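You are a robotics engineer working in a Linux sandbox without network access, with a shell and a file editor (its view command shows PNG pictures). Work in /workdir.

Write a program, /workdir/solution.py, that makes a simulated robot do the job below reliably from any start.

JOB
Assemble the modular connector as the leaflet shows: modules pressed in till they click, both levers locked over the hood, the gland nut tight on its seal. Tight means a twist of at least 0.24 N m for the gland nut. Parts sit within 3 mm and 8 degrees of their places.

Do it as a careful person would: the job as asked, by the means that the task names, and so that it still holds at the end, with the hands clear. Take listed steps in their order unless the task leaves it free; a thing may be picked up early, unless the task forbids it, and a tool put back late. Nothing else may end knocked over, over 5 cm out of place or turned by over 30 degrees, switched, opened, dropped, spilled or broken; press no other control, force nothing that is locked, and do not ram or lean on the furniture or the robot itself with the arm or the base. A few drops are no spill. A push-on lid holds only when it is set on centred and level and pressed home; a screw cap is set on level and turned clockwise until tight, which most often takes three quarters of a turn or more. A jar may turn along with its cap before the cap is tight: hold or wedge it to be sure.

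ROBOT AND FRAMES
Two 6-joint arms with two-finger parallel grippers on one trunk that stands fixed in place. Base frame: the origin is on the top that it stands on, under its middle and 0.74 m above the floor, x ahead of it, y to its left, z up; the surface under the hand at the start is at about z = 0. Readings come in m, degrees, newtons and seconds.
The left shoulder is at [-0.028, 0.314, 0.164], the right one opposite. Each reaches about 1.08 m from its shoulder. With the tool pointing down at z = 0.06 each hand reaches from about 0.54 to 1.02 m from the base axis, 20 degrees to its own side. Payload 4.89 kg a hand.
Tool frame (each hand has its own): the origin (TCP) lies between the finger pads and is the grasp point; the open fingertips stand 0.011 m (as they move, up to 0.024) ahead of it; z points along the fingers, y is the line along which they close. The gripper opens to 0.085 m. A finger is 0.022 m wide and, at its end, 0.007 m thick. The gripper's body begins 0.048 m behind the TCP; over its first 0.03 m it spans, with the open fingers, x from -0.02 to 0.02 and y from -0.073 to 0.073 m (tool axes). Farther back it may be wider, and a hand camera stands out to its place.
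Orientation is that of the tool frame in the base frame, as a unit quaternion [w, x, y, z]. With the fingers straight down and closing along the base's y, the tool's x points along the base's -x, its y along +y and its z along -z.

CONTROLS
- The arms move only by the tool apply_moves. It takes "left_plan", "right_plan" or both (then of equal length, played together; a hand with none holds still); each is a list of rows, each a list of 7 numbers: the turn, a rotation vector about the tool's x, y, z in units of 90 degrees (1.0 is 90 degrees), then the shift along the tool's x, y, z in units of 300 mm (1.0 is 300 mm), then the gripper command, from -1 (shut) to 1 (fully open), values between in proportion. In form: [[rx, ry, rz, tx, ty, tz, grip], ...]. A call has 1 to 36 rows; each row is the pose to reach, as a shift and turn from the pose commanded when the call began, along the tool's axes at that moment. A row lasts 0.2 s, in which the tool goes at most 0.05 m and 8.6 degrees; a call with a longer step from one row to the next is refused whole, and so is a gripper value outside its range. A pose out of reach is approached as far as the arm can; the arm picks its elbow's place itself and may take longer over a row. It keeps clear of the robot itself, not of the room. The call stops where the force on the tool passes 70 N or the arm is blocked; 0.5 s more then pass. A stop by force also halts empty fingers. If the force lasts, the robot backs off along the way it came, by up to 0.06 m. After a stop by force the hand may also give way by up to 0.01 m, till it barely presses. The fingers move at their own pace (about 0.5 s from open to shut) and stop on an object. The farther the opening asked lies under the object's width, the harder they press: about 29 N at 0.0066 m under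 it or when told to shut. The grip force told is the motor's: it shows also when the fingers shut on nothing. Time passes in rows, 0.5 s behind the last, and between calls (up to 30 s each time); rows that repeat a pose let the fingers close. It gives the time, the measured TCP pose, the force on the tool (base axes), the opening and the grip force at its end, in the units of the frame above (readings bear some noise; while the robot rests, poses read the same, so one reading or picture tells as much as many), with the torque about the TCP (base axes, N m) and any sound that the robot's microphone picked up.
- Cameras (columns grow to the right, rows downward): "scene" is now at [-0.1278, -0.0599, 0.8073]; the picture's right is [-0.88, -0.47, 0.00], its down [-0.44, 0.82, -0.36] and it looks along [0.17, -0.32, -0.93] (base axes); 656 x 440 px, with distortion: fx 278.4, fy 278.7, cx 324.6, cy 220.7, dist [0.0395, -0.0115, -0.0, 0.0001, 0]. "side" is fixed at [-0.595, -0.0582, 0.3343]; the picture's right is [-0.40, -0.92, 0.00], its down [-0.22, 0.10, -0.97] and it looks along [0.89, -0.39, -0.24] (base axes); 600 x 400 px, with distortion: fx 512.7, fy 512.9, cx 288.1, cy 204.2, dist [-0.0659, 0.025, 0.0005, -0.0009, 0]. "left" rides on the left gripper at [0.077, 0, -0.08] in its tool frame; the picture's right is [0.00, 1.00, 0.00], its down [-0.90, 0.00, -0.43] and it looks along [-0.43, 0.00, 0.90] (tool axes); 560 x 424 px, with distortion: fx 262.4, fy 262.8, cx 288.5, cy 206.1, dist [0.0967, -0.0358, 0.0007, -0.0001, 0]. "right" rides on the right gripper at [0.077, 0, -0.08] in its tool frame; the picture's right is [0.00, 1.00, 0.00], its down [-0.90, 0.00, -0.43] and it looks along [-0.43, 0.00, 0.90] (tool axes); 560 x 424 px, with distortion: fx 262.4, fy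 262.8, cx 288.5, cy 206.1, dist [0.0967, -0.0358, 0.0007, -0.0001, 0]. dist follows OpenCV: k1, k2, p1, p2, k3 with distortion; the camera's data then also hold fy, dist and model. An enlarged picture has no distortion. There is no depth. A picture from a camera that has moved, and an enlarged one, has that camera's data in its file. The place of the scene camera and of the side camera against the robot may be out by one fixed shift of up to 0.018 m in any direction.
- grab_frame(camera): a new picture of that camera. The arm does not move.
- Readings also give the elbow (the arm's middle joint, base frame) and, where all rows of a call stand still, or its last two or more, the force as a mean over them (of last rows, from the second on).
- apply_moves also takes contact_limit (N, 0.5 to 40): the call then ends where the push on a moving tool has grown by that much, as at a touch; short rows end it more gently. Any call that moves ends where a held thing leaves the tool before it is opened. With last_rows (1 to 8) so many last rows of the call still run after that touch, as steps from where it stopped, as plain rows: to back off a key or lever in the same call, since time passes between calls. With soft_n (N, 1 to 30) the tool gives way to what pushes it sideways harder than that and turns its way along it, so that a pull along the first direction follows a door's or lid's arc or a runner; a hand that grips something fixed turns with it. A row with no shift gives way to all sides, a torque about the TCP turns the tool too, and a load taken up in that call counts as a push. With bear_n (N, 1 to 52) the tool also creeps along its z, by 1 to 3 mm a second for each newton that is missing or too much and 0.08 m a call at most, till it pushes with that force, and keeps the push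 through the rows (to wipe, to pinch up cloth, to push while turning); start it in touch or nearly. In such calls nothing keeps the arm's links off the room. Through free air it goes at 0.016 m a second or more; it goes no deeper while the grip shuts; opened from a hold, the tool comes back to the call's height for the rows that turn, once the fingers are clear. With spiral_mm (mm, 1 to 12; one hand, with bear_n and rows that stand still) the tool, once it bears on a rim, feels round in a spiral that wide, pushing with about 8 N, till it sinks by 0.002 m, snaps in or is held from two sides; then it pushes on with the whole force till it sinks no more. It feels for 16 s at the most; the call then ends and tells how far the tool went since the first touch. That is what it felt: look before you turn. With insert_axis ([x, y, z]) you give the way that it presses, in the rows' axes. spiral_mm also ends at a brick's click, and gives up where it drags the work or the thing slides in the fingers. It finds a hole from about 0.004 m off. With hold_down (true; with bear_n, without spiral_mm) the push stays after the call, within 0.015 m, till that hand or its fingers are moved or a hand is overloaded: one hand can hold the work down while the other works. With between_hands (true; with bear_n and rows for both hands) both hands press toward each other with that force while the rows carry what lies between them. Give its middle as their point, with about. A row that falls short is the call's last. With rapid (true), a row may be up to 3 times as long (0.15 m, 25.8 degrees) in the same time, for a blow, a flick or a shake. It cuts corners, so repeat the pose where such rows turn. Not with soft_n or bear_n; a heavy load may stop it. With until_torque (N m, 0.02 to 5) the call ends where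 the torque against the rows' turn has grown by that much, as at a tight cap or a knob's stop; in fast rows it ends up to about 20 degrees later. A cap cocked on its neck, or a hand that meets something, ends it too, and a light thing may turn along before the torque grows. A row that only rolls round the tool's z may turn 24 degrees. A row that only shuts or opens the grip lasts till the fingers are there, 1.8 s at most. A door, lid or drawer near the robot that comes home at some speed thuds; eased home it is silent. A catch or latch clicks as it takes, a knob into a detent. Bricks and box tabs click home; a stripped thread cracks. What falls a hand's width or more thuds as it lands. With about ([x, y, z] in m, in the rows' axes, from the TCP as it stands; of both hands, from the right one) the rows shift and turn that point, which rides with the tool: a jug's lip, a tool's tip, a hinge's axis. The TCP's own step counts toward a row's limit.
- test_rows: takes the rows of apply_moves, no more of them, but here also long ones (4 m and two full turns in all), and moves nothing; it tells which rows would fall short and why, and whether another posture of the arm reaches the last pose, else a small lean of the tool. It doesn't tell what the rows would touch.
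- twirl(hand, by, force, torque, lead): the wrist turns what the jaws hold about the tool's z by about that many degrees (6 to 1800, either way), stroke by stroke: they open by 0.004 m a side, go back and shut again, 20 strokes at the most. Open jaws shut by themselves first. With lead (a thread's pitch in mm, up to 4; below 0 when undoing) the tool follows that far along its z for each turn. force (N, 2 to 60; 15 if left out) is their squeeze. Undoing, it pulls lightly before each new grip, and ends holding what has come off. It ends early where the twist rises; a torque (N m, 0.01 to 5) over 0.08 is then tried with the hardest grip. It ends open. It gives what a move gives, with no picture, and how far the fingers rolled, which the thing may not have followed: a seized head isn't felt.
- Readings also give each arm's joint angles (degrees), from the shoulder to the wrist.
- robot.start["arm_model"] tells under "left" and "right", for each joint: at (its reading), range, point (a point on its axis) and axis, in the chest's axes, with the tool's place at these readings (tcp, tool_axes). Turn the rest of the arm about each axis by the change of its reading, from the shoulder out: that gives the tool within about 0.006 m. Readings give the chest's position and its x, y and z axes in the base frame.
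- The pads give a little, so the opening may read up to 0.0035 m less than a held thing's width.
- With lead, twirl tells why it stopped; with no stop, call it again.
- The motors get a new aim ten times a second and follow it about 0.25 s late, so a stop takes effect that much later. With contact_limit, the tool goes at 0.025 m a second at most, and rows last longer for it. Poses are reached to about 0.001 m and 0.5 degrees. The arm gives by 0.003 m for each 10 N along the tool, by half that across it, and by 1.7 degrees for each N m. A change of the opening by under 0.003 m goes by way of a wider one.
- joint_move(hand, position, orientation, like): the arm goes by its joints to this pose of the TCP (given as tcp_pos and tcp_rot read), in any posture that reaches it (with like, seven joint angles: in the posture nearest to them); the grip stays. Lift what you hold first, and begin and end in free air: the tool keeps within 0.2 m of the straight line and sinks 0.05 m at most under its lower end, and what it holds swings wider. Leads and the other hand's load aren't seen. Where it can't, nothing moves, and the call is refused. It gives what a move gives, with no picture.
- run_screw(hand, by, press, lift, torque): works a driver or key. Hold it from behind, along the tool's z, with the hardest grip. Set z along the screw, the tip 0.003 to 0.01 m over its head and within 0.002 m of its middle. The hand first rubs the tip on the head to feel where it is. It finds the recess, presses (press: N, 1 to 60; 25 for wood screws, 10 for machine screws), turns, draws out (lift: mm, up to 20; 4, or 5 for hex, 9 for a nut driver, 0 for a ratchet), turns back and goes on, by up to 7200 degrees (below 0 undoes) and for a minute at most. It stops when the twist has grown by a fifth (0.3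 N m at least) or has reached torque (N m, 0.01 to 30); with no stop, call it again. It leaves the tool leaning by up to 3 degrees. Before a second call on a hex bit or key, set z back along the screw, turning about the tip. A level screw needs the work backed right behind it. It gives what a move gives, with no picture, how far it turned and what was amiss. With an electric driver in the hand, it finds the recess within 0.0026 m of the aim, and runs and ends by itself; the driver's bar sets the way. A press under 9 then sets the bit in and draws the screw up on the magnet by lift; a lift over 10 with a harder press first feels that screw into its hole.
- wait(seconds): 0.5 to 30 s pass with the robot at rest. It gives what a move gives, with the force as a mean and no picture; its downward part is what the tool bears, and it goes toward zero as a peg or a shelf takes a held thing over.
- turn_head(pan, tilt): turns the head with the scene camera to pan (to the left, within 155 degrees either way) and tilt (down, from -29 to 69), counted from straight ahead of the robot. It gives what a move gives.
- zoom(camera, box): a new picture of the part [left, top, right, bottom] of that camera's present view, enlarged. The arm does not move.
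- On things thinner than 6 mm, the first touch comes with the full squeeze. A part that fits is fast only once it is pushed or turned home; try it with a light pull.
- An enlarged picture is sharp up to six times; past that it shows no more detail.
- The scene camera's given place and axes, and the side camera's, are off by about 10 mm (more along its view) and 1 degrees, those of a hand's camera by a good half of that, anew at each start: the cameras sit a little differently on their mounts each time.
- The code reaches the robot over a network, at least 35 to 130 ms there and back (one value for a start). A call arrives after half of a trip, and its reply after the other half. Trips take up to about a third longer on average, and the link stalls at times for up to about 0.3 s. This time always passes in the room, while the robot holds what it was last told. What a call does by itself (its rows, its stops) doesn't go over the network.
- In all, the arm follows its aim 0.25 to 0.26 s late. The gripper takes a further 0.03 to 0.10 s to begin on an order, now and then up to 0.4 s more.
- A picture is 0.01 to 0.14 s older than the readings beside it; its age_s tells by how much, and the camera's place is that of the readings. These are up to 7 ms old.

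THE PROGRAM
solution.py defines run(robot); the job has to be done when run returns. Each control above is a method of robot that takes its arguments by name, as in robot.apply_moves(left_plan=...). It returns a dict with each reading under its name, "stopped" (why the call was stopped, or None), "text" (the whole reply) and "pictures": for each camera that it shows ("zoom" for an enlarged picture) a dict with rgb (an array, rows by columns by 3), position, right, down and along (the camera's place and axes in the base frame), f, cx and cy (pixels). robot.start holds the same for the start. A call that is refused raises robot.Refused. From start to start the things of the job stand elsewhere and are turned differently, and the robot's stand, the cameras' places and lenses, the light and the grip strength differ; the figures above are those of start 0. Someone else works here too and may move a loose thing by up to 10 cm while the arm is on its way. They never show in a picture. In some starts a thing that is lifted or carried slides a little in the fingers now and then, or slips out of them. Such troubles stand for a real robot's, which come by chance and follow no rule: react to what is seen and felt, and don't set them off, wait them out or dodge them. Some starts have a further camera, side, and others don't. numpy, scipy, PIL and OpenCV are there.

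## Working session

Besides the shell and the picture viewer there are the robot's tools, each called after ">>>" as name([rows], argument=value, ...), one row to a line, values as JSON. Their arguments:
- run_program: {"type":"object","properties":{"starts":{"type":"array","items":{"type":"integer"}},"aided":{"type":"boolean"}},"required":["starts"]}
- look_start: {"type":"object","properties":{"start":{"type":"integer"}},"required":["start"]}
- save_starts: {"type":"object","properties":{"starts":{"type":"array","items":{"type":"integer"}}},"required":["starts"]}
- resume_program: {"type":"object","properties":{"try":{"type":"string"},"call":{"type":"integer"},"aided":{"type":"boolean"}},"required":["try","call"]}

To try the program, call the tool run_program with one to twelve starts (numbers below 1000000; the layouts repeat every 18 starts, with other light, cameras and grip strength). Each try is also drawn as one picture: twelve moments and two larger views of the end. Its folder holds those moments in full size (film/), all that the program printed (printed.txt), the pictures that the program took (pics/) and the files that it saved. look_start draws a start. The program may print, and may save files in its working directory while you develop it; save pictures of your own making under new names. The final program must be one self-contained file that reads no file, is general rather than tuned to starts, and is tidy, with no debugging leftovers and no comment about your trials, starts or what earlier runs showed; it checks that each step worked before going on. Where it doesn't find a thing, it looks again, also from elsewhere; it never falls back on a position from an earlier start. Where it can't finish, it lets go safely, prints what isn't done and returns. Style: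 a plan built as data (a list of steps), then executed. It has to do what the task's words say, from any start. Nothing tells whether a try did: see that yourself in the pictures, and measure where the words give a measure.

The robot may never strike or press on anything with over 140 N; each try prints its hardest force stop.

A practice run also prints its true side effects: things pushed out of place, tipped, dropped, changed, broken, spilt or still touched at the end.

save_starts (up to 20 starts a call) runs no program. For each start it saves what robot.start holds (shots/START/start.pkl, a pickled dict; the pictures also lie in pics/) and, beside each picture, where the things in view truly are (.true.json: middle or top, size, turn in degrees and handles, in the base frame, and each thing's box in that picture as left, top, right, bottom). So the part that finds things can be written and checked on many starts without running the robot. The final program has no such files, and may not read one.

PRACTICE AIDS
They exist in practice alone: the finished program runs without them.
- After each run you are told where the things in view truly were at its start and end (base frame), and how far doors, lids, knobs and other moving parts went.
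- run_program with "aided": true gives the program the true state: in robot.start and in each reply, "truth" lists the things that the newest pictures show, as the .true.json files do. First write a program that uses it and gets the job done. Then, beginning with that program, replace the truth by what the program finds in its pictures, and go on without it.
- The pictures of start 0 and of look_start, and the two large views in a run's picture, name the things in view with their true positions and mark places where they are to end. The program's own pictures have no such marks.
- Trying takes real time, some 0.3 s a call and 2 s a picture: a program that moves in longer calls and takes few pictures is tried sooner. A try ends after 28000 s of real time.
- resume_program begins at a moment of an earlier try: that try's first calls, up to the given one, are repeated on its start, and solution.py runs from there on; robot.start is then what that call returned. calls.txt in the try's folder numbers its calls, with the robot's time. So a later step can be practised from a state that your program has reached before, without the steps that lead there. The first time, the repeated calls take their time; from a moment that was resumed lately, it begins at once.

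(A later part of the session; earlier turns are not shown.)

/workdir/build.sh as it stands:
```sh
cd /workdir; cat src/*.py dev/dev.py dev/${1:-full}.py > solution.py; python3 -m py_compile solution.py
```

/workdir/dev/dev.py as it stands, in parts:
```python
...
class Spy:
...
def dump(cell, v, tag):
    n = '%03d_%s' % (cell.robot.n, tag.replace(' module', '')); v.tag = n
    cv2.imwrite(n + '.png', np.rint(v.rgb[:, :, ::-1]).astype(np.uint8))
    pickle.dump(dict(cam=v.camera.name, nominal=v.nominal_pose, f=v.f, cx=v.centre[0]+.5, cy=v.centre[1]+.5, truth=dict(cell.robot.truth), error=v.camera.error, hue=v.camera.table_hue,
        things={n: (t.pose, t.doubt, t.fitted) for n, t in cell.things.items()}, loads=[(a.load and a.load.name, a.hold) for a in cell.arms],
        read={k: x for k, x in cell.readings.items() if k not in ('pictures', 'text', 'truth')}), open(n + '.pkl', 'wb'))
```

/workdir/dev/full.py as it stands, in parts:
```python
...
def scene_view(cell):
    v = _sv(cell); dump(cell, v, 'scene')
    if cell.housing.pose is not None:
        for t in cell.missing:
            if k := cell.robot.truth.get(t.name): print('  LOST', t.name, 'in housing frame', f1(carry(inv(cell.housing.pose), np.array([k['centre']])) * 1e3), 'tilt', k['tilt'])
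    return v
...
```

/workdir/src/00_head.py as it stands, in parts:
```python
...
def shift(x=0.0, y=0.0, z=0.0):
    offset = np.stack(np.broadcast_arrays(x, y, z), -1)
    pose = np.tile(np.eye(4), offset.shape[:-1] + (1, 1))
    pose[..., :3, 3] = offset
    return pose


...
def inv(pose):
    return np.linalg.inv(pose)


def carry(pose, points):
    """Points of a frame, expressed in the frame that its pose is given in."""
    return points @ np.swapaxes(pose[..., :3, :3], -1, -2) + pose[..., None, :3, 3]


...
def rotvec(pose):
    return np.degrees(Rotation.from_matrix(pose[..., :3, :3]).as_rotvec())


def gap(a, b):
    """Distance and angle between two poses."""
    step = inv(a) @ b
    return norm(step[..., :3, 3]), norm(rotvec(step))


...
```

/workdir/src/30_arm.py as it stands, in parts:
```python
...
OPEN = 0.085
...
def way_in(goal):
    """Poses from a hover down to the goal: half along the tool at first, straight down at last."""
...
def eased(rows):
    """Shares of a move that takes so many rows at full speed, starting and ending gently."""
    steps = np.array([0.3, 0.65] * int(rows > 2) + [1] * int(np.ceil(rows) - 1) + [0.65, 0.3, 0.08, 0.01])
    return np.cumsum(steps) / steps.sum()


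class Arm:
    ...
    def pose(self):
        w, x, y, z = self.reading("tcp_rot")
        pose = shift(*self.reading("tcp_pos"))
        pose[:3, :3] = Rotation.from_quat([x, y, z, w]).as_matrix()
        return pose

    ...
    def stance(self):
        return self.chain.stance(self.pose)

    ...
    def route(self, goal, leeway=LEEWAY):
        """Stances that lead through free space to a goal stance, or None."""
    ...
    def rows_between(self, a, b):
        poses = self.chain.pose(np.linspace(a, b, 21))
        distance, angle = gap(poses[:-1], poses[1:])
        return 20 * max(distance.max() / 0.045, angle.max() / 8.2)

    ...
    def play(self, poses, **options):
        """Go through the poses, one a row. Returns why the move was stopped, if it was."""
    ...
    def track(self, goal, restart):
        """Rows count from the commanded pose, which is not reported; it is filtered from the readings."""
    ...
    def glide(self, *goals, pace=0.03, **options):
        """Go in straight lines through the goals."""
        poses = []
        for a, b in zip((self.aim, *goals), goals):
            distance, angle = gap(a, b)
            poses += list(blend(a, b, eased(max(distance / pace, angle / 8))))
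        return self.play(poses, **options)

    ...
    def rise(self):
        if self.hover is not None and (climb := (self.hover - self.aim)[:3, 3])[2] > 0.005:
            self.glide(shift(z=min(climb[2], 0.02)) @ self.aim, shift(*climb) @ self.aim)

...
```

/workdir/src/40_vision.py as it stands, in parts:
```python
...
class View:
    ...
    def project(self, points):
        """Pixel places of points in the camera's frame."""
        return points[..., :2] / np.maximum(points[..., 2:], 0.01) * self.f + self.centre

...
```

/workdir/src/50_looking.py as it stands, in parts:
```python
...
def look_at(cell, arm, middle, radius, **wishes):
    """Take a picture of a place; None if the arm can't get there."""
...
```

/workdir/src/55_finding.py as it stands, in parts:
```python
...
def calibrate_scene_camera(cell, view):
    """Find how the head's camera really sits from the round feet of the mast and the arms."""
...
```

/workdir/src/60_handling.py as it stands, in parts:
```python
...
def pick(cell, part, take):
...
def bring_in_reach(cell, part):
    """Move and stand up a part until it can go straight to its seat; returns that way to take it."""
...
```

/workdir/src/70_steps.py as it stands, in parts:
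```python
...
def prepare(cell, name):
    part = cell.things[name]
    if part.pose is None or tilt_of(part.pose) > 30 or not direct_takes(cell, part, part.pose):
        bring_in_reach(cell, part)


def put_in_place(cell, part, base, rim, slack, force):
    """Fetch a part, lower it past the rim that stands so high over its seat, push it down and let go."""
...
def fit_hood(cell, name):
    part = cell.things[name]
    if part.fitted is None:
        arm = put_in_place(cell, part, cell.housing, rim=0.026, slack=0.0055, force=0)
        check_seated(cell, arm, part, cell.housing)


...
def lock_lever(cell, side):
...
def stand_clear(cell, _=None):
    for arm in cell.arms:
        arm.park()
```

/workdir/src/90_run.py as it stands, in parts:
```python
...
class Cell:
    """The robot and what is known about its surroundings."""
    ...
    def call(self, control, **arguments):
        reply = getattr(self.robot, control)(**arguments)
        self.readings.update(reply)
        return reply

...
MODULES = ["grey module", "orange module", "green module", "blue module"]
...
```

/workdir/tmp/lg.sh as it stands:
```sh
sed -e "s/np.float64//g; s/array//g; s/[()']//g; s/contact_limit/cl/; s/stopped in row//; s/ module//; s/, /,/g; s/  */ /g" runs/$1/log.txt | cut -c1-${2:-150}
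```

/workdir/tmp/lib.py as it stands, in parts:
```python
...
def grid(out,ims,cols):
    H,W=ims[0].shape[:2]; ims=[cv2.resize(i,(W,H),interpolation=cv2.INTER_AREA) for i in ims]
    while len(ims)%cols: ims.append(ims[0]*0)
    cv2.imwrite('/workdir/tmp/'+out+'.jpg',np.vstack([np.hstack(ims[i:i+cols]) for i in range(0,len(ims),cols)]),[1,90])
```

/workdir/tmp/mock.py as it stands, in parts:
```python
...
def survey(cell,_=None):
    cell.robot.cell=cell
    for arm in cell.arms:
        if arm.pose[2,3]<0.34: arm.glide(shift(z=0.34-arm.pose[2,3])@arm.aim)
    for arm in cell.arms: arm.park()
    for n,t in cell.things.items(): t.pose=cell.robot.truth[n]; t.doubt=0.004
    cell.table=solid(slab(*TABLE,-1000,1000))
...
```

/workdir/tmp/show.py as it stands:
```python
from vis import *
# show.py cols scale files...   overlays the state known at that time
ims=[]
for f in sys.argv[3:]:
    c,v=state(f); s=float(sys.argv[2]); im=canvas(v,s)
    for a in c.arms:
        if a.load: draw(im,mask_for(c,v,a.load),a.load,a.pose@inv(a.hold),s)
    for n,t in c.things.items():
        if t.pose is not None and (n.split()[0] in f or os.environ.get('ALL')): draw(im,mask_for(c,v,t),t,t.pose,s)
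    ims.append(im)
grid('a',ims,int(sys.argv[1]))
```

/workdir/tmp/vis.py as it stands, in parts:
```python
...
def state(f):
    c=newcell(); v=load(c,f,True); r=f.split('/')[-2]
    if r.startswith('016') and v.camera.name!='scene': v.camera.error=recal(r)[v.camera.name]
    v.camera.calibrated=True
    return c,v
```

View /workdir/tmp/a.jpg

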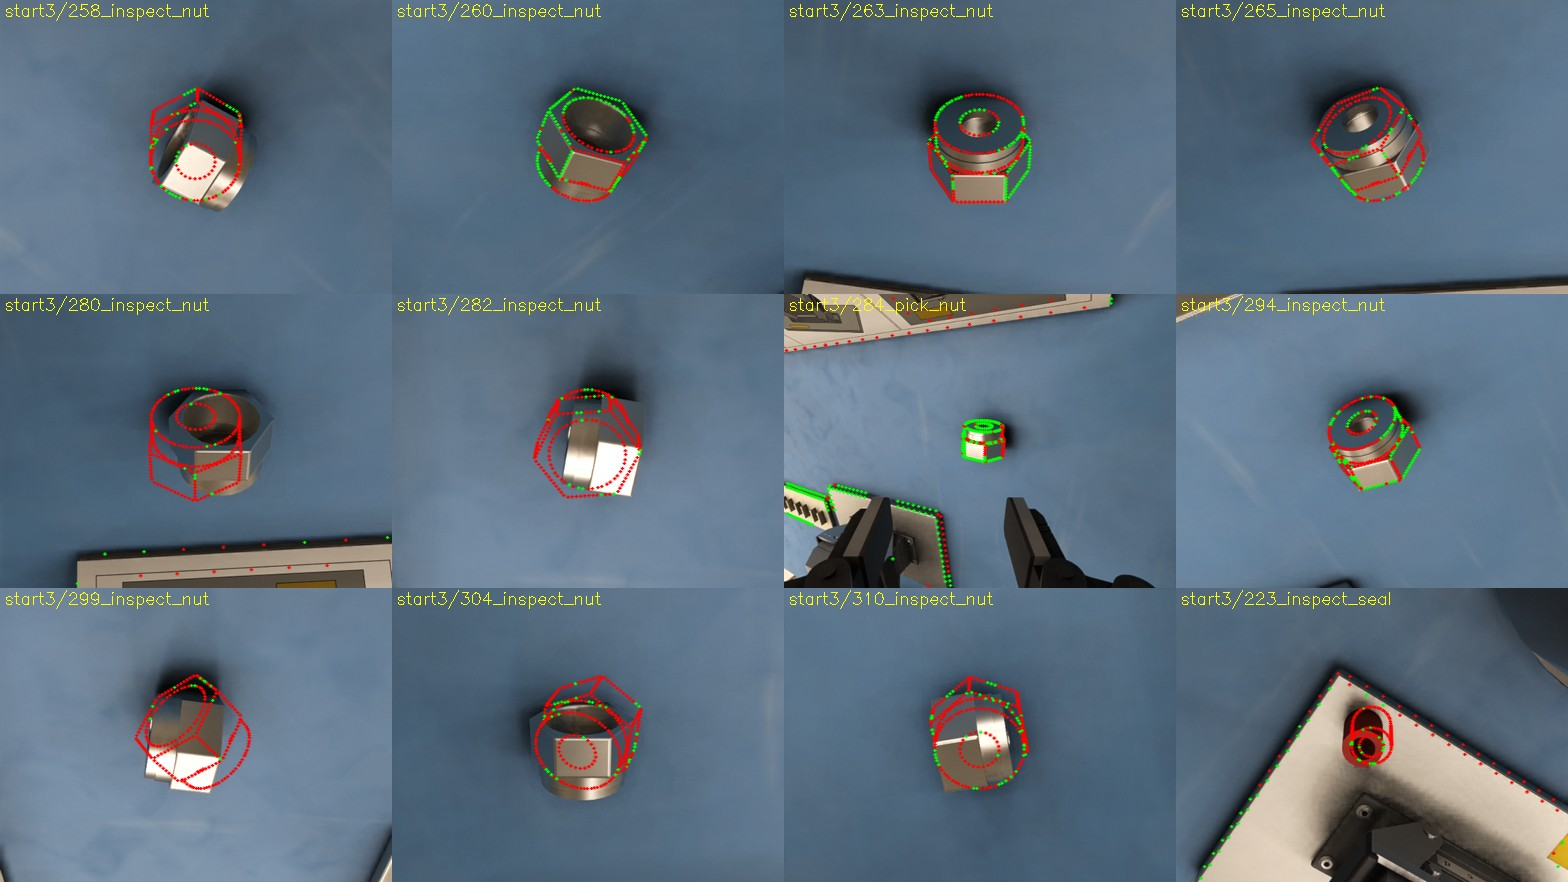

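```bash
cd /workdir && cat > dev/gather.py <<'EOF'

_run = run
def drop(cell, part, dice):
    try: take = bring_in_reach(cell, part)
    except Setback as e: print('skip', part.name, e); return
    arm = take.arm; pick(cell, part, take)
    goal = shift(*dice.normal(0, 0.003, 2)) @ way_in(cell.housing.pose @ take.goal @ arm.hold)[0]
    st = arm.route(arm.chain.stance(goal)); st[0] = arm.chain.stance(arm.aim)
    poses = arm.chain.pose(np.vstack([a + np.outer(eased(arm.rows_between(a, b)), b - a) for a, b in zip(st, st[1:])]))
    d = dice.uniform(0.003, 0.05); k = np.flatnonzero(gap(poses, goal)[0] < d)[0]
    first = max(0, len(poses) - 16)
    if first: arm.play(poses[:first])
    steps = inv(arm.aim) @ poses[first:]
    rows = np.c_[rotvec(steps) / 90, steps[:, :3, 3] / 0.3, np.full(len(steps), -1.0)]
    arm.opening = arm.width + 0.004; rows[max(k - first, 0):, 6] = 2 * arm.opening / OPEN - 1
    arm.load = None; cell.call('apply_moves', **{arm.name + '_plan': rows.tolist()}); arm.track(goal, True); arm.hover = None
    arm.glide(shift(z=0.06) @ arm.aim)
    views = []; mid = poses[k][:3, 3] * [1, 1, 0] + 0.04 * Z
    for i in range(4):
        v = look_at(cell, arm, mid, 0.1, earlier=views, ignore=cell.assembly, slant=[3, 25, 25, 45][i]) or look_at(cell, arm.other, mid, 0.1, earlier=views, ignore=cell.assembly)
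        views.append(v); dump(cell, v, 'lost_' + part.name)
        t = cell.robot.truth[part.name]; mid = (mid + 2 * np.array(t['centre'])) / 3
    print('LOST', part.name, 'd', round(d, 3), 'at', (carry(inv(cell.housing.pose), np.array([t['centre']]))[0] * 1e3).round(), 'tilt', t['tilt'])
def run(robot):
    spy = Spy(robot); cell = Cell(spy); T = cell.things
    seed = int(robot.start['pictures']['scene']['f'] * 1000); dice = np.random.default_rng(seed); kind = dice.choice(list('AABCC')); print('kind', kind)
    try:
        survey(cell)
        names = {'A': ['grey module', 'blue module', 'nut', 'green module'], 'B': ['hood', 'grey module'], 'C': ['nut', 'seal', 'grey module']}[kind]
        for n in names: prepare(cell, n)
        if kind == 'B':
            for n in MODULES[1:]: put_in_place(cell, T[n], cell.housing, 0.023, 0.019, 25).rise()
        if kind == 'C': fit_hood(cell, 'hood'); lock_lever(cell, 0); lock_lever(cell, 1)
        for n in names: drop(cell, T[n], dice)
        stand_clear(cell); dump(cell, scene_view(cell), 'scene')
    except Exception: traceback.print_exc(file=sys.stdout)
    sys.__stdout__.write(''.join(l for l in open('log.txt') if l.startswith(('kind', 'LOST', 'skip', 'Setback'))))
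EOF
bash build.sh gather
```

```text
(no output)
```

>>> run_program(starts=[2,6,7,8,10,14,16,20,24,25], aided=true)

```text
start 2: the program ran to its end; ended at 341 s after 146 calls; force stops 0; side effects: none; picture: runs/022_start2/film.png
truly, at the start (base frame, m): connector housing middle [0.162, 0.201, 0.024], turned -90.0 degrees; connector hood middle [0.255, 0.001, 0.037], turned -21.0 degrees; gland seal middle [0.044, 0.201, 0.011], turned 153.0 degrees; grey power module middle [0.273, 0.16, 0.021], turned -25.0 degrees; orange signal module middle [0.342, 0.386, 0.021], turned -58.0 degrees; green data module middle [0.271, 0.318, 0.021], turned -35.0 degrees; blue air module middle [0.27, 0.381, 0.021], turned -58.0 degrees; gland nut middle [0.08, 0.064, 0.011], turned 134.0 degrees; leaflet middle [0.501, 0.29, 0.133], turned -85.0 degrees; right locking lever middle [0.162, 0.141, 0.026], turned to 50.0 degrees (shut 0.0, open 50.0); left locking lever middle [0.163, 0.26, 0.026], turned to 50.0 degrees (shut 0.0, open 50.0); module board middle [0.17, 0.42, 0.009], turned -90.0 degrees
truly, at the end (base frame, m): connector housing middle [0.162, 0.201, 0.024], turned -90.0 degrees; connector hood middle [0.162, 0.201, 0.077], turned 90.0 degrees; gland seal middle [0.049, 0.203, 0.008], turned -90.0 degrees; grey power module middle [0.299, 0.145, 0.007], turned 148.0 degrees; orange signal module middle [0.342, 0.386, 0.021], turned -58.0 degrees; green data module middle [0.271, 0.318, 0.021], turned -35.0 degrees; blue air module middle [0.27, 0.381, 0.021], turned -58.0 degrees; gland nut middle [0.27, 0.181, 0.011], turned -167.0 degrees
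truly, parts that move: right locking lever turns from 0 (shut) to 50 (open) degrees: 50 at the start, -0 to 50 on the way, 0 at the end; left locking lever turns from 0 (shut) to 50 (open) degrees: 50 at the start, -0 to 50 on the way, 0 at the end
kind C
LOST nut d 0.024 at [ 19. 108.  11.] tilt 0
LOST seal d 0.03 at [  -1. -113.    8.] tilt 90
skip grey module the grey module is not where it was

start 6: the program ran to its end; ended at 396 s after 160 calls; force stops 0; side effects: none; picture: runs/022_start6/film.png
truly, at the start (base frame, m): connector housing middle [0.16, 0.05, 0.024], turned 90.0 degrees; connector hood middle [0.086, 0.212, 0.037], turned -15.0 degrees; gland seal middle [0.074, 0.081, 0.011], turned -174.0 degrees; grey power module middle [0.268, 0.131, 0.021], turned 130.0 degrees; orange signal module middle [0.085, -0.266, 0.021], turned 105.0 degrees; green data module middle [-0.025, -0.157, 0.021], turned 144.0 degrees; blue air module middle [0.065, -0.061, 0.021], turned -139.0 degrees; gland nut middle [0.222, 0.222, 0.011], turned -132.0 degrees
truly, at the end (base frame, m): connector housing middle [0.16, 0.05, 0.024], turned 90.0 degrees; connector hood middle [0.16, 0.05, 0.077], turned -90.0 degrees; gland seal middle [0.369, 0.049, 0.011], turned 74.0 degrees; grey power module middle [0.258, 0.044, 0.007], turned -82.0 degrees; orange signal module middle [0.085, -0.266, 0.021], turned 105.0 degrees; green data module middle [-0.025, -0.157, 0.021], turned 144.0 degrees; blue air module middle [0.065, -0.061, 0.021], turned -139.0 degrees; gland nut middle [0.166, 0.188, 0.011], turned -156.0 degrees
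truly, parts that move: left locking lever turns from 0 (shut) to 50 (open) degrees: 50 at the start, -0 to 50 on the way, 0 at the end; right locking lever turns from 0 (shut) to 50 (open) degrees: 50 at the start, -0 to 50 on the way, 0.1 at the end
kind C
LOST nut d 0.033 at [138.  -7.  11.] tilt 180
LOST seal d 0.02 at [  -1. -210.   11.] tilt 180
LOST grey module d 0.02 at [ -6. -99.   7.] tilt 90

start 7: the program ran to its end; ended at 237 s after 70 calls; force stops 0; side effects: none; picture: runs/022_start7/film.png
truly, at the start (base frame, m): connector housing middle [0.2, -0.313, 0.024], turned -34.0 degrees; connector hood middle [0.22, -0.542, 0.037], turned 132.0 degrees; gland seal middle [0.214, -0.147, 0.011], turned -131.0 degrees; grey power module middle [-0.155, -0.239, 0.021], turned 106.0 degrees; orange signal module middle [0.231, -0.188, 0.021], turned 93.0 degrees; green data module middle [0.15, -0.111, 0.021], turned -35.0 degrees; blue air module middle [0.045, -0.263, 0.021], turned 17.0 degrees; gland nut middle [0.357, -0.357, 0.011], turned 33.0 degrees; leaflet middle [0.428, -0.17, 0.133], turned -42.0 degrees
truly, at the end (base frame, m): connector housing middle [0.2, -0.313, 0.024], turned -34.0 degrees; connector hood middle [0.18, 0.03, 0.037], turned -80.0 degrees; gland seal middle [0.214, -0.147, 0.011], turned -131.0 degrees; grey power module middle [0.094, -0.124, 0.011], turned 8.0 degrees; orange signal module middle [0.231, -0.188, 0.021], turned 93.0 degrees; green data module middle [0.15, -0.111, 0.021], turned -35.0 degrees; blue air module middle [0.045, -0.263, 0.021], turned 17.0 degrees; gland nut middle [0.357, -0.357, 0.011], turned 33.0 degrees; module board middle [0.035, -0.148, 0.009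], turned -45.0 degrees; left locking lever middle [0.15, -0.279, 0.026], turned to 50.0 degrees (shut 0.0, open 50.0); right locking lever middle [0.249, -0.346, 0.026], turned to 50.0 degrees (shut 0.0, open 50.0); leaflet middle [0.428, -0.17, 0.133], turned -42.0 degrees
truly, parts that move: right locking lever turns from 0 (shut) to 50 (open) degrees: 50 at the start, 50 to 50 on the way, 50 at the end; left locking lever turns from 0 (shut) to 50 (open) degrees: 50 at the start, 50 to 50 on the way, 50 at the end
kind B

start 8: the program ran to its end; ended at 309 s after 128 calls; force stops 0; side effects: none; picture: runs/022_start8/film.png
truly, at the start (base frame, m): connector housing middle [0.183, 0.045, 0.024], turned 99.0 degrees; connector hood middle [0.034, 0.1, 0.037], turned -18.0 degrees; gland seal middle [0.105, 0.183, 0.011], turned 37.0 degrees; grey power module middle [0.353, -0.053, 0.021], turned -133.0 degrees; orange signal module middle [0.366, -0.164, 0.021], turned 56.0 degrees; green data module middle [0.252, -0.287, 0.021], turned 89.0 degrees; blue air module middle [0.336, 0.003, 0.021], turned 167.0 degrees; gland nut middle [0.38, 0.243, 0.011], turned -173.0 degrees
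truly, at the end (base frame, m): connector housing middle [0.183, 0.045, 0.024], turned 99.0 degrees; connector hood middle [0.034, 0.1, 0.037], turned -18.0 degrees; gland seal middle [0.105, 0.183, 0.011], turned 37.0 degrees; grey power module middle [0.35, 0.065, 0.007], turned -73.0 degrees; orange signal module middle [0.366, -0.164, 0.021], turned 56.0 degrees; green data module middle [0.089, 0.004, 0.007], turned 1.0 degrees; blue air module middle [0.186, 0.064, 0.068], turned 103.0 degrees; gland nut middle [0.227, 0.082, 0.021], turned 173.0 degrees
truly, parts that move: left locking lever turns from 0 (shut) to 50 (open) degrees: 50 at the start, 50 to 50 on the way, 50 at the end; right locking lever turns from 0 (shut) to 50 (open) degrees: 50 at the start, 50 to 50 on the way, 50 at the end
kind A
LOST grey module d 0.022 at [  -6. -168.    7.] tilt 90
LOST blue module d 0.005 at [19. -6. 68.] tilt 0
LOST nut d 0.042 at [ 30. -49.  21.] tilt 180
LOST green module d 0.005 at [-25.  99.   7.] tilt 90

start 10: the program ran to its end; ended at 416 s after 162 calls; force stops 0; side effects: none; picture: runs/022_start10/film.png
truly, at the start (base frame, m): connector housing middle [0.199, 0.314, 0.024], turned -129.0 degrees; connector hood middle [0.228, 0.168, 0.037], turned -150.0 degrees; gland seal middle [0.202, 0.022, 0.011], turned -53.0 degrees; grey power module middle [0.26, 0.475, 0.021], turned -147.0 degrees; orange signal module middle [0.471, 0.468, 0.021], turned 12.0 degrees; green data module middle [0.565, 0.464, 0.021], turned 118.0 degrees; blue air module middle [0.388, 0.232, 0.021], turned 13.0 degrees; gland nut middle [-0.035, 0.249, 0.011], turned 173.0 degrees; leaflet middle [0.4, 0.03, 0.133], turned -136.0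 degrees; module board middle [0.346, 0.46, 0.009], turned -135.0 degrees
truly, at the end (base frame, m): connector housing middle [0.199, 0.314, 0.024], turned -129.0 degrees; connector hood middle [0.228, 0.168, 0.037], turned -150.0 degrees; gland seal middle [0.202, 0.022, 0.011], turned -53.0 degrees; grey power module middle [0.297, 0.208, 0.007], turned 116.0 degrees; orange signal module middle [0.471, 0.468, 0.021], turned 12.0 degrees; green data module middle [0.117, 0.364, 0.007], turned -142.0 degrees; blue air module middle [0.279, 0.252, 0.014], turned 88.0 degrees; gland nut middle [0.159, 0.402, 0.015], turned 162.0 degrees
truly, parts that move: left locking lever turns from 0 (shut) to 50 (open) degrees: 50 at the start, 50 to 50 on the way, 50 at the end; right locking lever turns from 0 (shut) to 50 (open) degrees: 50 at the start, 50 to 50 on the way, 50 at the end
kind A
LOST grey module d 0.038 at [ 20. 141.   7.] tilt 90
LOST blue module d 0.009 at [23. 16. 68.] tilt 0
LOST nut d 0.011 at [-43. -86.  15.] tilt 90
LOST green module d 0.017 at [ 13. -95.   7.] tilt 90

start 14: the program ran to its end; ended at 356 s after 156 calls; force stops 0; side effects: none; picture: runs/022_start14/film.png
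truly, at the start (base frame, m): connector housing middle [0.195, 0.192, 0.024], turned -90.0 degrees; connector hood middle [0.163, -0.12, 0.037], turned 122.0 degrees; gland seal middle [0.078, 0.155, 0.011], turned -123.0 degrees; grey power module middle [0.229, 0.426, 0.021], turned 145.0 degrees; orange signal module middle [0.275, 0.515, 0.021], turned 108.0 degrees; green data module middle [0.291, 0.209, 0.021], turned -13.0 degrees; blue air module middle [0.093, 0.272, 0.021], turned -6.0 degrees; gland nut middle [0.01, 0.093, 0.011], turned 28.0 degrees; leaflet middle [0.469, 0.321, 0.133], turned -77.0 degrees; right locking lever middle [0.195, 0.133, 0.026], turned to 50.0 degrees (shut 0.0, open 50.0); module board middle [0.17, 0.42, 0.009], turned -90.0 degrees; left locking lever middle [0.195, 0.252, 0.026], turned to 50.0 degrees (shut 0.0, open 50.0)
truly, at the end (base frame, m): connector housing middle [0.195, 0.192, 0.024], turned -90.0 degrees; connector hood middle [0.195, 0.192, 0.077], turned -90.0 degrees; gland seal middle [0.148, 0.184, 0.021], turned -127.0 degrees; grey power module middle [0.266, 0.349, 0.007], turned 12.0 degrees; orange signal module middle [0.275, 0.515, 0.021], turned 108.0 degrees; green data module middle [0.291, 0.209, 0.021], turned -13.0 degrees; blue air module middle [0.093, 0.272, 0.021], turned -6.0 degrees; gland nut middle [0.229, -0.022, 0.015], turned -126.0 degrees
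truly, parts that move: right locking lever turns from 0 (shut) to 50 (open) degrees: 50 at the start, -0 to 50 on the way, 0.1 at the end; left locking lever turns from 0 (shut) to 50 (open) degrees: 50 at the start, -0 to 50 on the way, 0.2 at the end
kind C
LOST nut d 0.035 at [215.  34.  15.] tilt 90
LOST seal d 0.049 at [  9. -47.  21.] tilt 0
LOST grey module d 0.007 at [-156.   71.    7.] tilt 90

start 16: the program ran to its end; ended at 462 s after 144 calls; force stops 0; side effects: none; picture: runs/022_start16/film.png
truly, at the start (base frame, m): connector housing middle [0.101, 0.204, 0.024], turned -133.0 degrees; connector hood middle [0.268, 0.195, 0.037], turned -125.0 degrees; grey power module middle [0.161, 0.534, 0.021], turned -68.0 degrees; orange signal module middle [0.334, 0.325, 0.021], turned 43.0 degrees; green data module middle [0.195, 0.296, 0.021], turned -144.0 degrees; blue air module middle [0.373, 0.38, 0.021], turned -125.0 degrees; gland nut middle [-0.024, 0.286, 0.011], turned 9.0 degrees; leaflet middle [0.364, 0.034, 0.133], turned -128.0 degrees
truly, at the end (base frame, m): connector housing middle [0.101, 0.204, 0.024], turned -133.0 degrees; connector hood middle [0.268, 0.195, 0.037], turned -125.0 degrees; grey power module middle [-0.001, 0.304, 0.016], turned -131.0 degrees; orange signal module middle [0.334, 0.325, 0.021], turned 43.0 degrees; green data module middle [0.211, 0.314, 0.012], turned -133.0 degrees; blue air module middle [0.2, 0.277, 0.015], turned 43.0 degrees; gland nut middle [-0.025, 0.285, 0.011], turned 8.0 degrees; right locking lever middle [0.061, 0.16, 0.026], turned to 50.0 degrees (shut 0.0, open 50.0); left locking lever middle [0.142, 0.248, 0.026], turned to 50.0 degrees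 (shut 0.0, open 50.0); module board middle [0.276, 0.389, 0.009], turned -135.0 degrees
truly, parts that move: left locking lever turns from 0 (shut) to 50 (open) degrees: 50 at the start, 50 to 50 on the way, 50 at the end; right locking lever turns from 0 (shut) to 50 (open) degrees: 50 at the start, 50 to 50 on the way, 50 at the end
kind A
LOST grey module d 0.013 at [  -5. -143.   16.] tilt 90
LOST blue module d 0.045 at [-120.   24.   15.] tilt 90

start 20: the program ran to its end; ended at 219 s after 97 calls; force stops 0; side effects: none; picture: runs/022_start20/film.png
truly, at the start (base frame, m): connector housing middle [0.162, 0.201, 0.024], turned -90.0 degrees; connector hood middle [0.255, 0.001, 0.037], turned -21.0 degrees; gland seal middle [0.044, 0.201, 0.011], turned 153.0 degrees; grey power module middle [0.273, 0.16, 0.021], turned -25.0 degrees; orange signal module middle [0.342, 0.386, 0.021], turned -58.0 degrees; green data module middle [0.272, 0.318, 0.021], turned -35.0 degrees; blue air module middle [0.27, 0.381, 0.021], turned -58.0 degrees; gland nut middle [0.08, 0.064, 0.011], turned 134.0 degrees; leaflet middle [0.501, 0.29, 0.133], turned -85.0 degrees; right locking lever middle [0.162, 0.141, 0.026], turned to 50.0 degrees (shut 0.0, open 50.0)
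truly, at the end (base frame, m): connector housing middle [0.162, 0.201, 0.024], turned -90.0 degrees; connector hood middle [0.321, 0.07, 0.037], turned -11.0 degrees; gland seal middle [0.044, 0.201, 0.011], turned 153.0 degrees; grey power module middle [0.273, 0.16, 0.021], turned -25.0 degrees; orange signal module middle [0.162, 0.21, 0.045], turned -90.0 degrees; green data module middle [0.162, 0.192, 0.045], turned -91.0 degrees; blue air module middle [0.162, 0.174, 0.045], turned 90.0 degrees; gland nut middle [0.08, 0.064, 0.011], turned 134.0 degrees; right locking lever middle [0.162, 0.141, 0.026], turned to 50.0 degrees (shut 0.0, open 50.0); left locking lever middle [0.163, 0.26, 0.026], turned to 50.0 degrees (shut 0.0, open 50.0); leaflet middle [0.501, 0.29, 0.133], turned -85.0 degrees; module board middle [0.17, 0.42, 0.009], turned -90.0 degrees
truly, parts that move: right locking lever turns from 0 (shut) to 50 (open) degrees: 50 at the start, 50 to 50 on the way, 50 at the end; left locking lever turns from 0 (shut) to 50 (open) degrees: 50 at the start, 50 to 50 on the way, 50 at the end
kind B

start 24: the program ran to its end; ended at 397 s after 160 calls; force stops 0; side effects: none; picture: runs/022_start24/film.png
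truly, at the start (base frame, m): connector housing middle [0.16, 0.05, 0.024], turned 90.0 degrees; connector hood middle [0.086, 0.212, 0.037], turned -15.0 degrees; gland seal middle [0.074, 0.081, 0.011], turned -174.0 degrees; grey power module middle [0.268, 0.131, 0.021], turned 130.0 degrees; orange signal module middle [0.085, -0.266, 0.021], turned 105.0 degrees; green data module middle [-0.025, -0.157, 0.021], turned 144.0 degrees; blue air module middle [0.065, -0.061, 0.021], turned -139.0 degrees; gland nut middle [0.222, 0.222, 0.011], turned -132.0 degrees
truly, at the end (base frame, m): connector housing middle [0.16, 0.05, 0.024], turned 90.0 degrees; connector hood middle [0.16, 0.05, 0.077], turned 90.0 degrees; gland seal middle [0.236, 0.005, 0.011], turned 56.0 degrees; grey power module middle [0.158, 0.022, 0.117], turned 93.0 degrees; orange signal module middle [0.085, -0.266, 0.021], turned 105.0 degrees; green data module middle [-0.025, -0.157, 0.021], turned 144.0 degrees; blue air module middle [0.065, -0.061, 0.021], turned -139.0 degrees; gland nut middle [0.228, 0.273, 0.011], turned -58.0 degrees
truly, parts that move: left locking lever turns from 0 (shut) to 50 (open) degrees: 50 at the start, -0 to 50 on the way, 0 at the end; right locking lever turns from 0 (shut) to 50 (open) degrees: 50 at the start, -0 to 50 on the way, 0 at the end
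kind C
LOST nut d 0.041 at [223. -69.  11.] tilt 180
LOST seal d 0.02 at [-45. -76.  11.] tilt 0
LOST grey module d 0.044 at [-28.   2. 117.] tilt 0

start 25: the program ran to its end; ended at 158 s after 50 calls; force stops 0; side effects: x2 hood is still touched; picture: runs/022_start25/film.png
truly, at the start (base frame, m): connector housing middle [0.2, -0.313, 0.024], turned -34.0 degrees; connector hood middle [0.22, -0.542, 0.037], turned 132.0 degrees; gland seal middle [0.214, -0.147, 0.011], turned -131.0 degrees; grey power module middle [-0.155, -0.239, 0.021], turned 106.0 degrees; orange signal module middle [0.231, -0.188, 0.021], turned 93.0 degrees; green data module middle [0.15, -0.111, 0.021], turned -35.0 degrees; blue air module middle [0.045, -0.263, 0.021], turned 17.0 degrees; gland nut middle [0.357, -0.357, 0.011], turned 33.0 degrees; leaflet middle [0.428, -0.17, 0.133], turned -42.0 degrees; right locking lever middle [0.249, -0.346, 0.026], turned to 50.0 degrees (shut 0.0, open 50.0)
truly, at the end (base frame, m): connector housing middle [0.2, -0.313, 0.024], turned -34.0 degrees; connector hood middle [0.178, 0.04, 0.123], turned -80.0 degrees; gland seal middle [0.214, -0.147, 0.011], turned -131.0 degrees; grey power module middle [-0.155, -0.239, 0.021], turned 106.0 degrees; orange signal module middle [0.231, -0.188, 0.021], turned 93.0 degrees; green data module middle [0.15, -0.111, 0.021], turned -35.0 degrees; blue air module middle [0.045, -0.263, 0.021], turned 17.0 degrees; gland nut middle [0.357, -0.357, 0.011], turned 33.0 degrees; module board middle [0.035, -0.148, 0.009], turned -45.0 degrees; leaflet middle [0.428, -0.17, 0.133], turned -42.0 degrees; left locking lever middle [0.15, -0.279, 0.026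], turned to 50.0 degrees (shut 0.0, open 50.0); right locking lever middle [0.249, -0.346, 0.026], turned to 50.0 degrees (shut 0.0, open 50.0)
truly, parts that move: right locking lever turns from 0 (shut) to 50 (open) degrees: 50 at the start, 50 to 50 on the way, 50 at the end; left locking lever turns from 0 (shut) to 50 (open) degrees: 50 at the start, 50 to 50 on the way, 50 at the end
kind B
```

```bash
cd /workdir && for s in 7 25 20 16; do echo == $s; bash tmp/lg.sh 022_start$s 150 | grep -vE "^ (File|\^|~)" | tail -9; done; cd runs; ALL=1 python3 ../tmp/show.py 4 0.7 $(for s in 7 25 20 16; do ls $PWD/022_start$s/[0-9]*.png | tail -1; done) $(ls $PWD/022_start8/*lost_{blue,nut}*.png $PWD/022_start24/*lost_grey*.png ) 2>&1 | tail -3
```

```text
== 7
 for n in names: preparecell,n
 bring_in_reachcell,part
 set_downcell,part,take
 arm.travelway_intake.goal @ arm.hold[0]
 self.playself.chain.posenp.vstack[a + np.outereasedself.rows_betweena,b,b - a
 for a,b in zipstances,stances[1:]]
 self.check_grip
 raise Setbackf"the {lost.name} slipped out of the fingers"
<run_path>.Setback: the grey slipped out of the fingers
== 25
kind B
 # 45 r {cl: 6} [0.2228,-0.5449,0.0381] F [0.5,0.3,0.3] M [0.0,-0.01,0.01] w 0.0673 0.0 
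Traceback most recent call last:
 for n in names: preparecell,n
 bring_in_reachcell,part
 set_downcell,part,take
 raise arm.held_upf"the place for the {part.name} is not clear"
<run_path>.Setback: the right arm was held up: the place for the hood is not clear
== 20
 # 88 r {cl: 5} [0.1628,0.1684,0.1028] F [0.2,0.2,0.1] M [0.0,-0.02,-0.02] w 0.0298 37.5 
 # 90 r {bear_n: 5} [0.1619,0.1681,0.0915] F [-0.2,-2.4,3.9] M [-0.07,0.04,0.05] w 0.0298 38.1 
 # 91 r {bear_n: 25} [0.162,0.1677,0.0773] F [-2.8,-6.5,25.4] M [-0.17,0.09,0.01] w 0.0298 37.3 snap
Traceback most recent call last:
 for n in names: dropcell,T[n],dice
 arm = take.arm; pickcell,part,take
 confirmcell,glancecell,arm,part.centre,part
 raise Setbackf"the {thing.name} is no longer in its place"
<run_path>.Setback: the hood is no longer in its place
== 16
LOST grey d 0.013 at [ -5. -143. 16.] tilt 90
 # 125 r {cl: 6} [0.3759,0.3835,0.0523] F [-0.6,-0.2,0.4] M [-0.04,-0.01,0.0] w 0.0539 0.1 
LOST blue d 0.045 at [-120. 24. 15.] tilt 90
 # 144 r {cl: 6} [-0.0253,0.2852,0.0522] F [0.1,-1.0,-0.1] M [0.0,0.0,-0.02] w 0.0539 0.0 4 right hand: the force on t 
Traceback most recent call last:
 for n in names: dropcell,T[n],dice
 arm = take.arm; pickcell,part,take
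 raise arm.held_upf"the fingers met something on the way to the {part.name}"
<run_path>.Setback: the right arm was held up: the fingers met something on the way to the nutls: cannot access '/workdir/runs/022_start7/[0-9]*.png': No such file or directory
ls: cannot access '/workdir/runs/022_start25/[0-9]*.png': No such file or directory
ls: cannot access '/workdir/runs/022_start20/[0-9]*.png': No such file or directory
```

View /workdir/tmp/a.jpg

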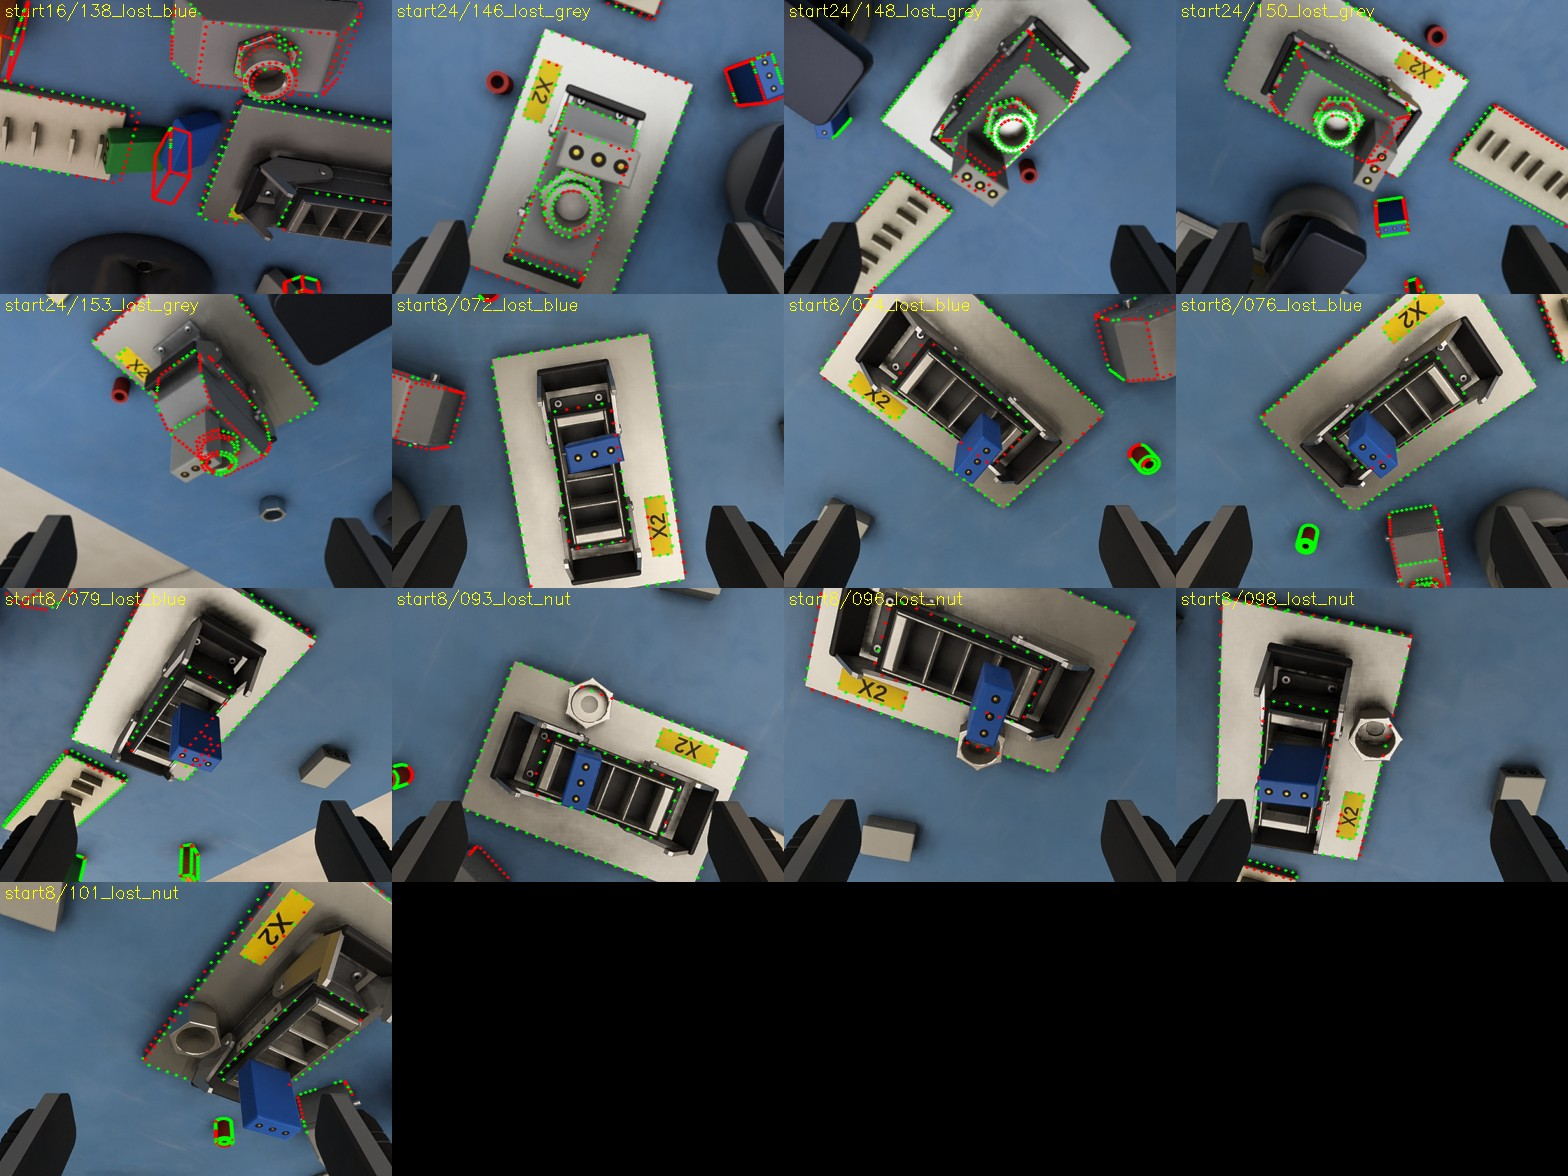

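```bash
cd /workdir && ls runs/022_start25/pics | tail -4
```

```text
060_zoom.json
060_zoom.png
069_zoom.json
069_zoom.png
```

```bash
cd /workdir/tmp && cat lib.py && cat > n1.py <<'EOF'
from vis import *
ims=[]
for f in sorted(glob.glob('/workdir/runs/02[12]_*/*scene.png')):
    c,v=state(f); t=v.truth.get('nut')
    if not t: continue
    if not v.d['error'].any(): calibrate_scene_camera(c,v)
    p=v.project(carry(inv(v.pose),np.array([t['centre']])))[0]
    im=cv2.getRectSubPix(v.rgb[:,:,::-1].astype(np.uint8).copy(),(60,60),tuple(p)); im=cv2.resize(im,None,fx=3,fy=3,interpolation=cv2.INTER_CUBIC)
    cv2.putText(im,v.tag[5:-6]+' t%s'%t['tilt'],(4,16),0,0.5,(0,255,255),1); ims.append(im)
ims.append(cv2.resize(cv2.imread('/workdir/runs/022_start25/pics/069_zoom.png'),(180,180)))
grid('a',ims,7)
EOF
OMP_NUM_THREADS=1 python3 n1.py
```

```text
import glob as _g, pickle, json, sys, os
for _f in sorted(_g.glob('/workdir/src/*.py')): exec(compile(open(_f).read(),_f,'exec'))
def rpose(r,h):
    qq=r[h+'_tcp_rot']; M=shift(*r[h+'_tcp_pos']); M[:3,:3]=Rotation.from_quat(list(qq[1:])+list(qq[:1])).as_matrix(); return M
START0=pickle.load(open('/workdir/shots/0/start.pkl','rb'))
CH={h:Chain(START0['arm_model'][h],START0['chest position']) for h in('left','right')}
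def grid(out,ims,cols):
    H,W=ims[0].shape[:2]; ims=[cv2.resize(i,(W,H),interpolation=cv2.INTER_AREA) for i in ims]
    while len(ims)%cols: ims.append(ims[0]*0)
    cv2.imwrite('/workdir/tmp/'+out+'.jpg',np.vstack([np.hstack(ims[i:i+cols]) for i in range(0,len(ims),cols)]),[1,90])
```

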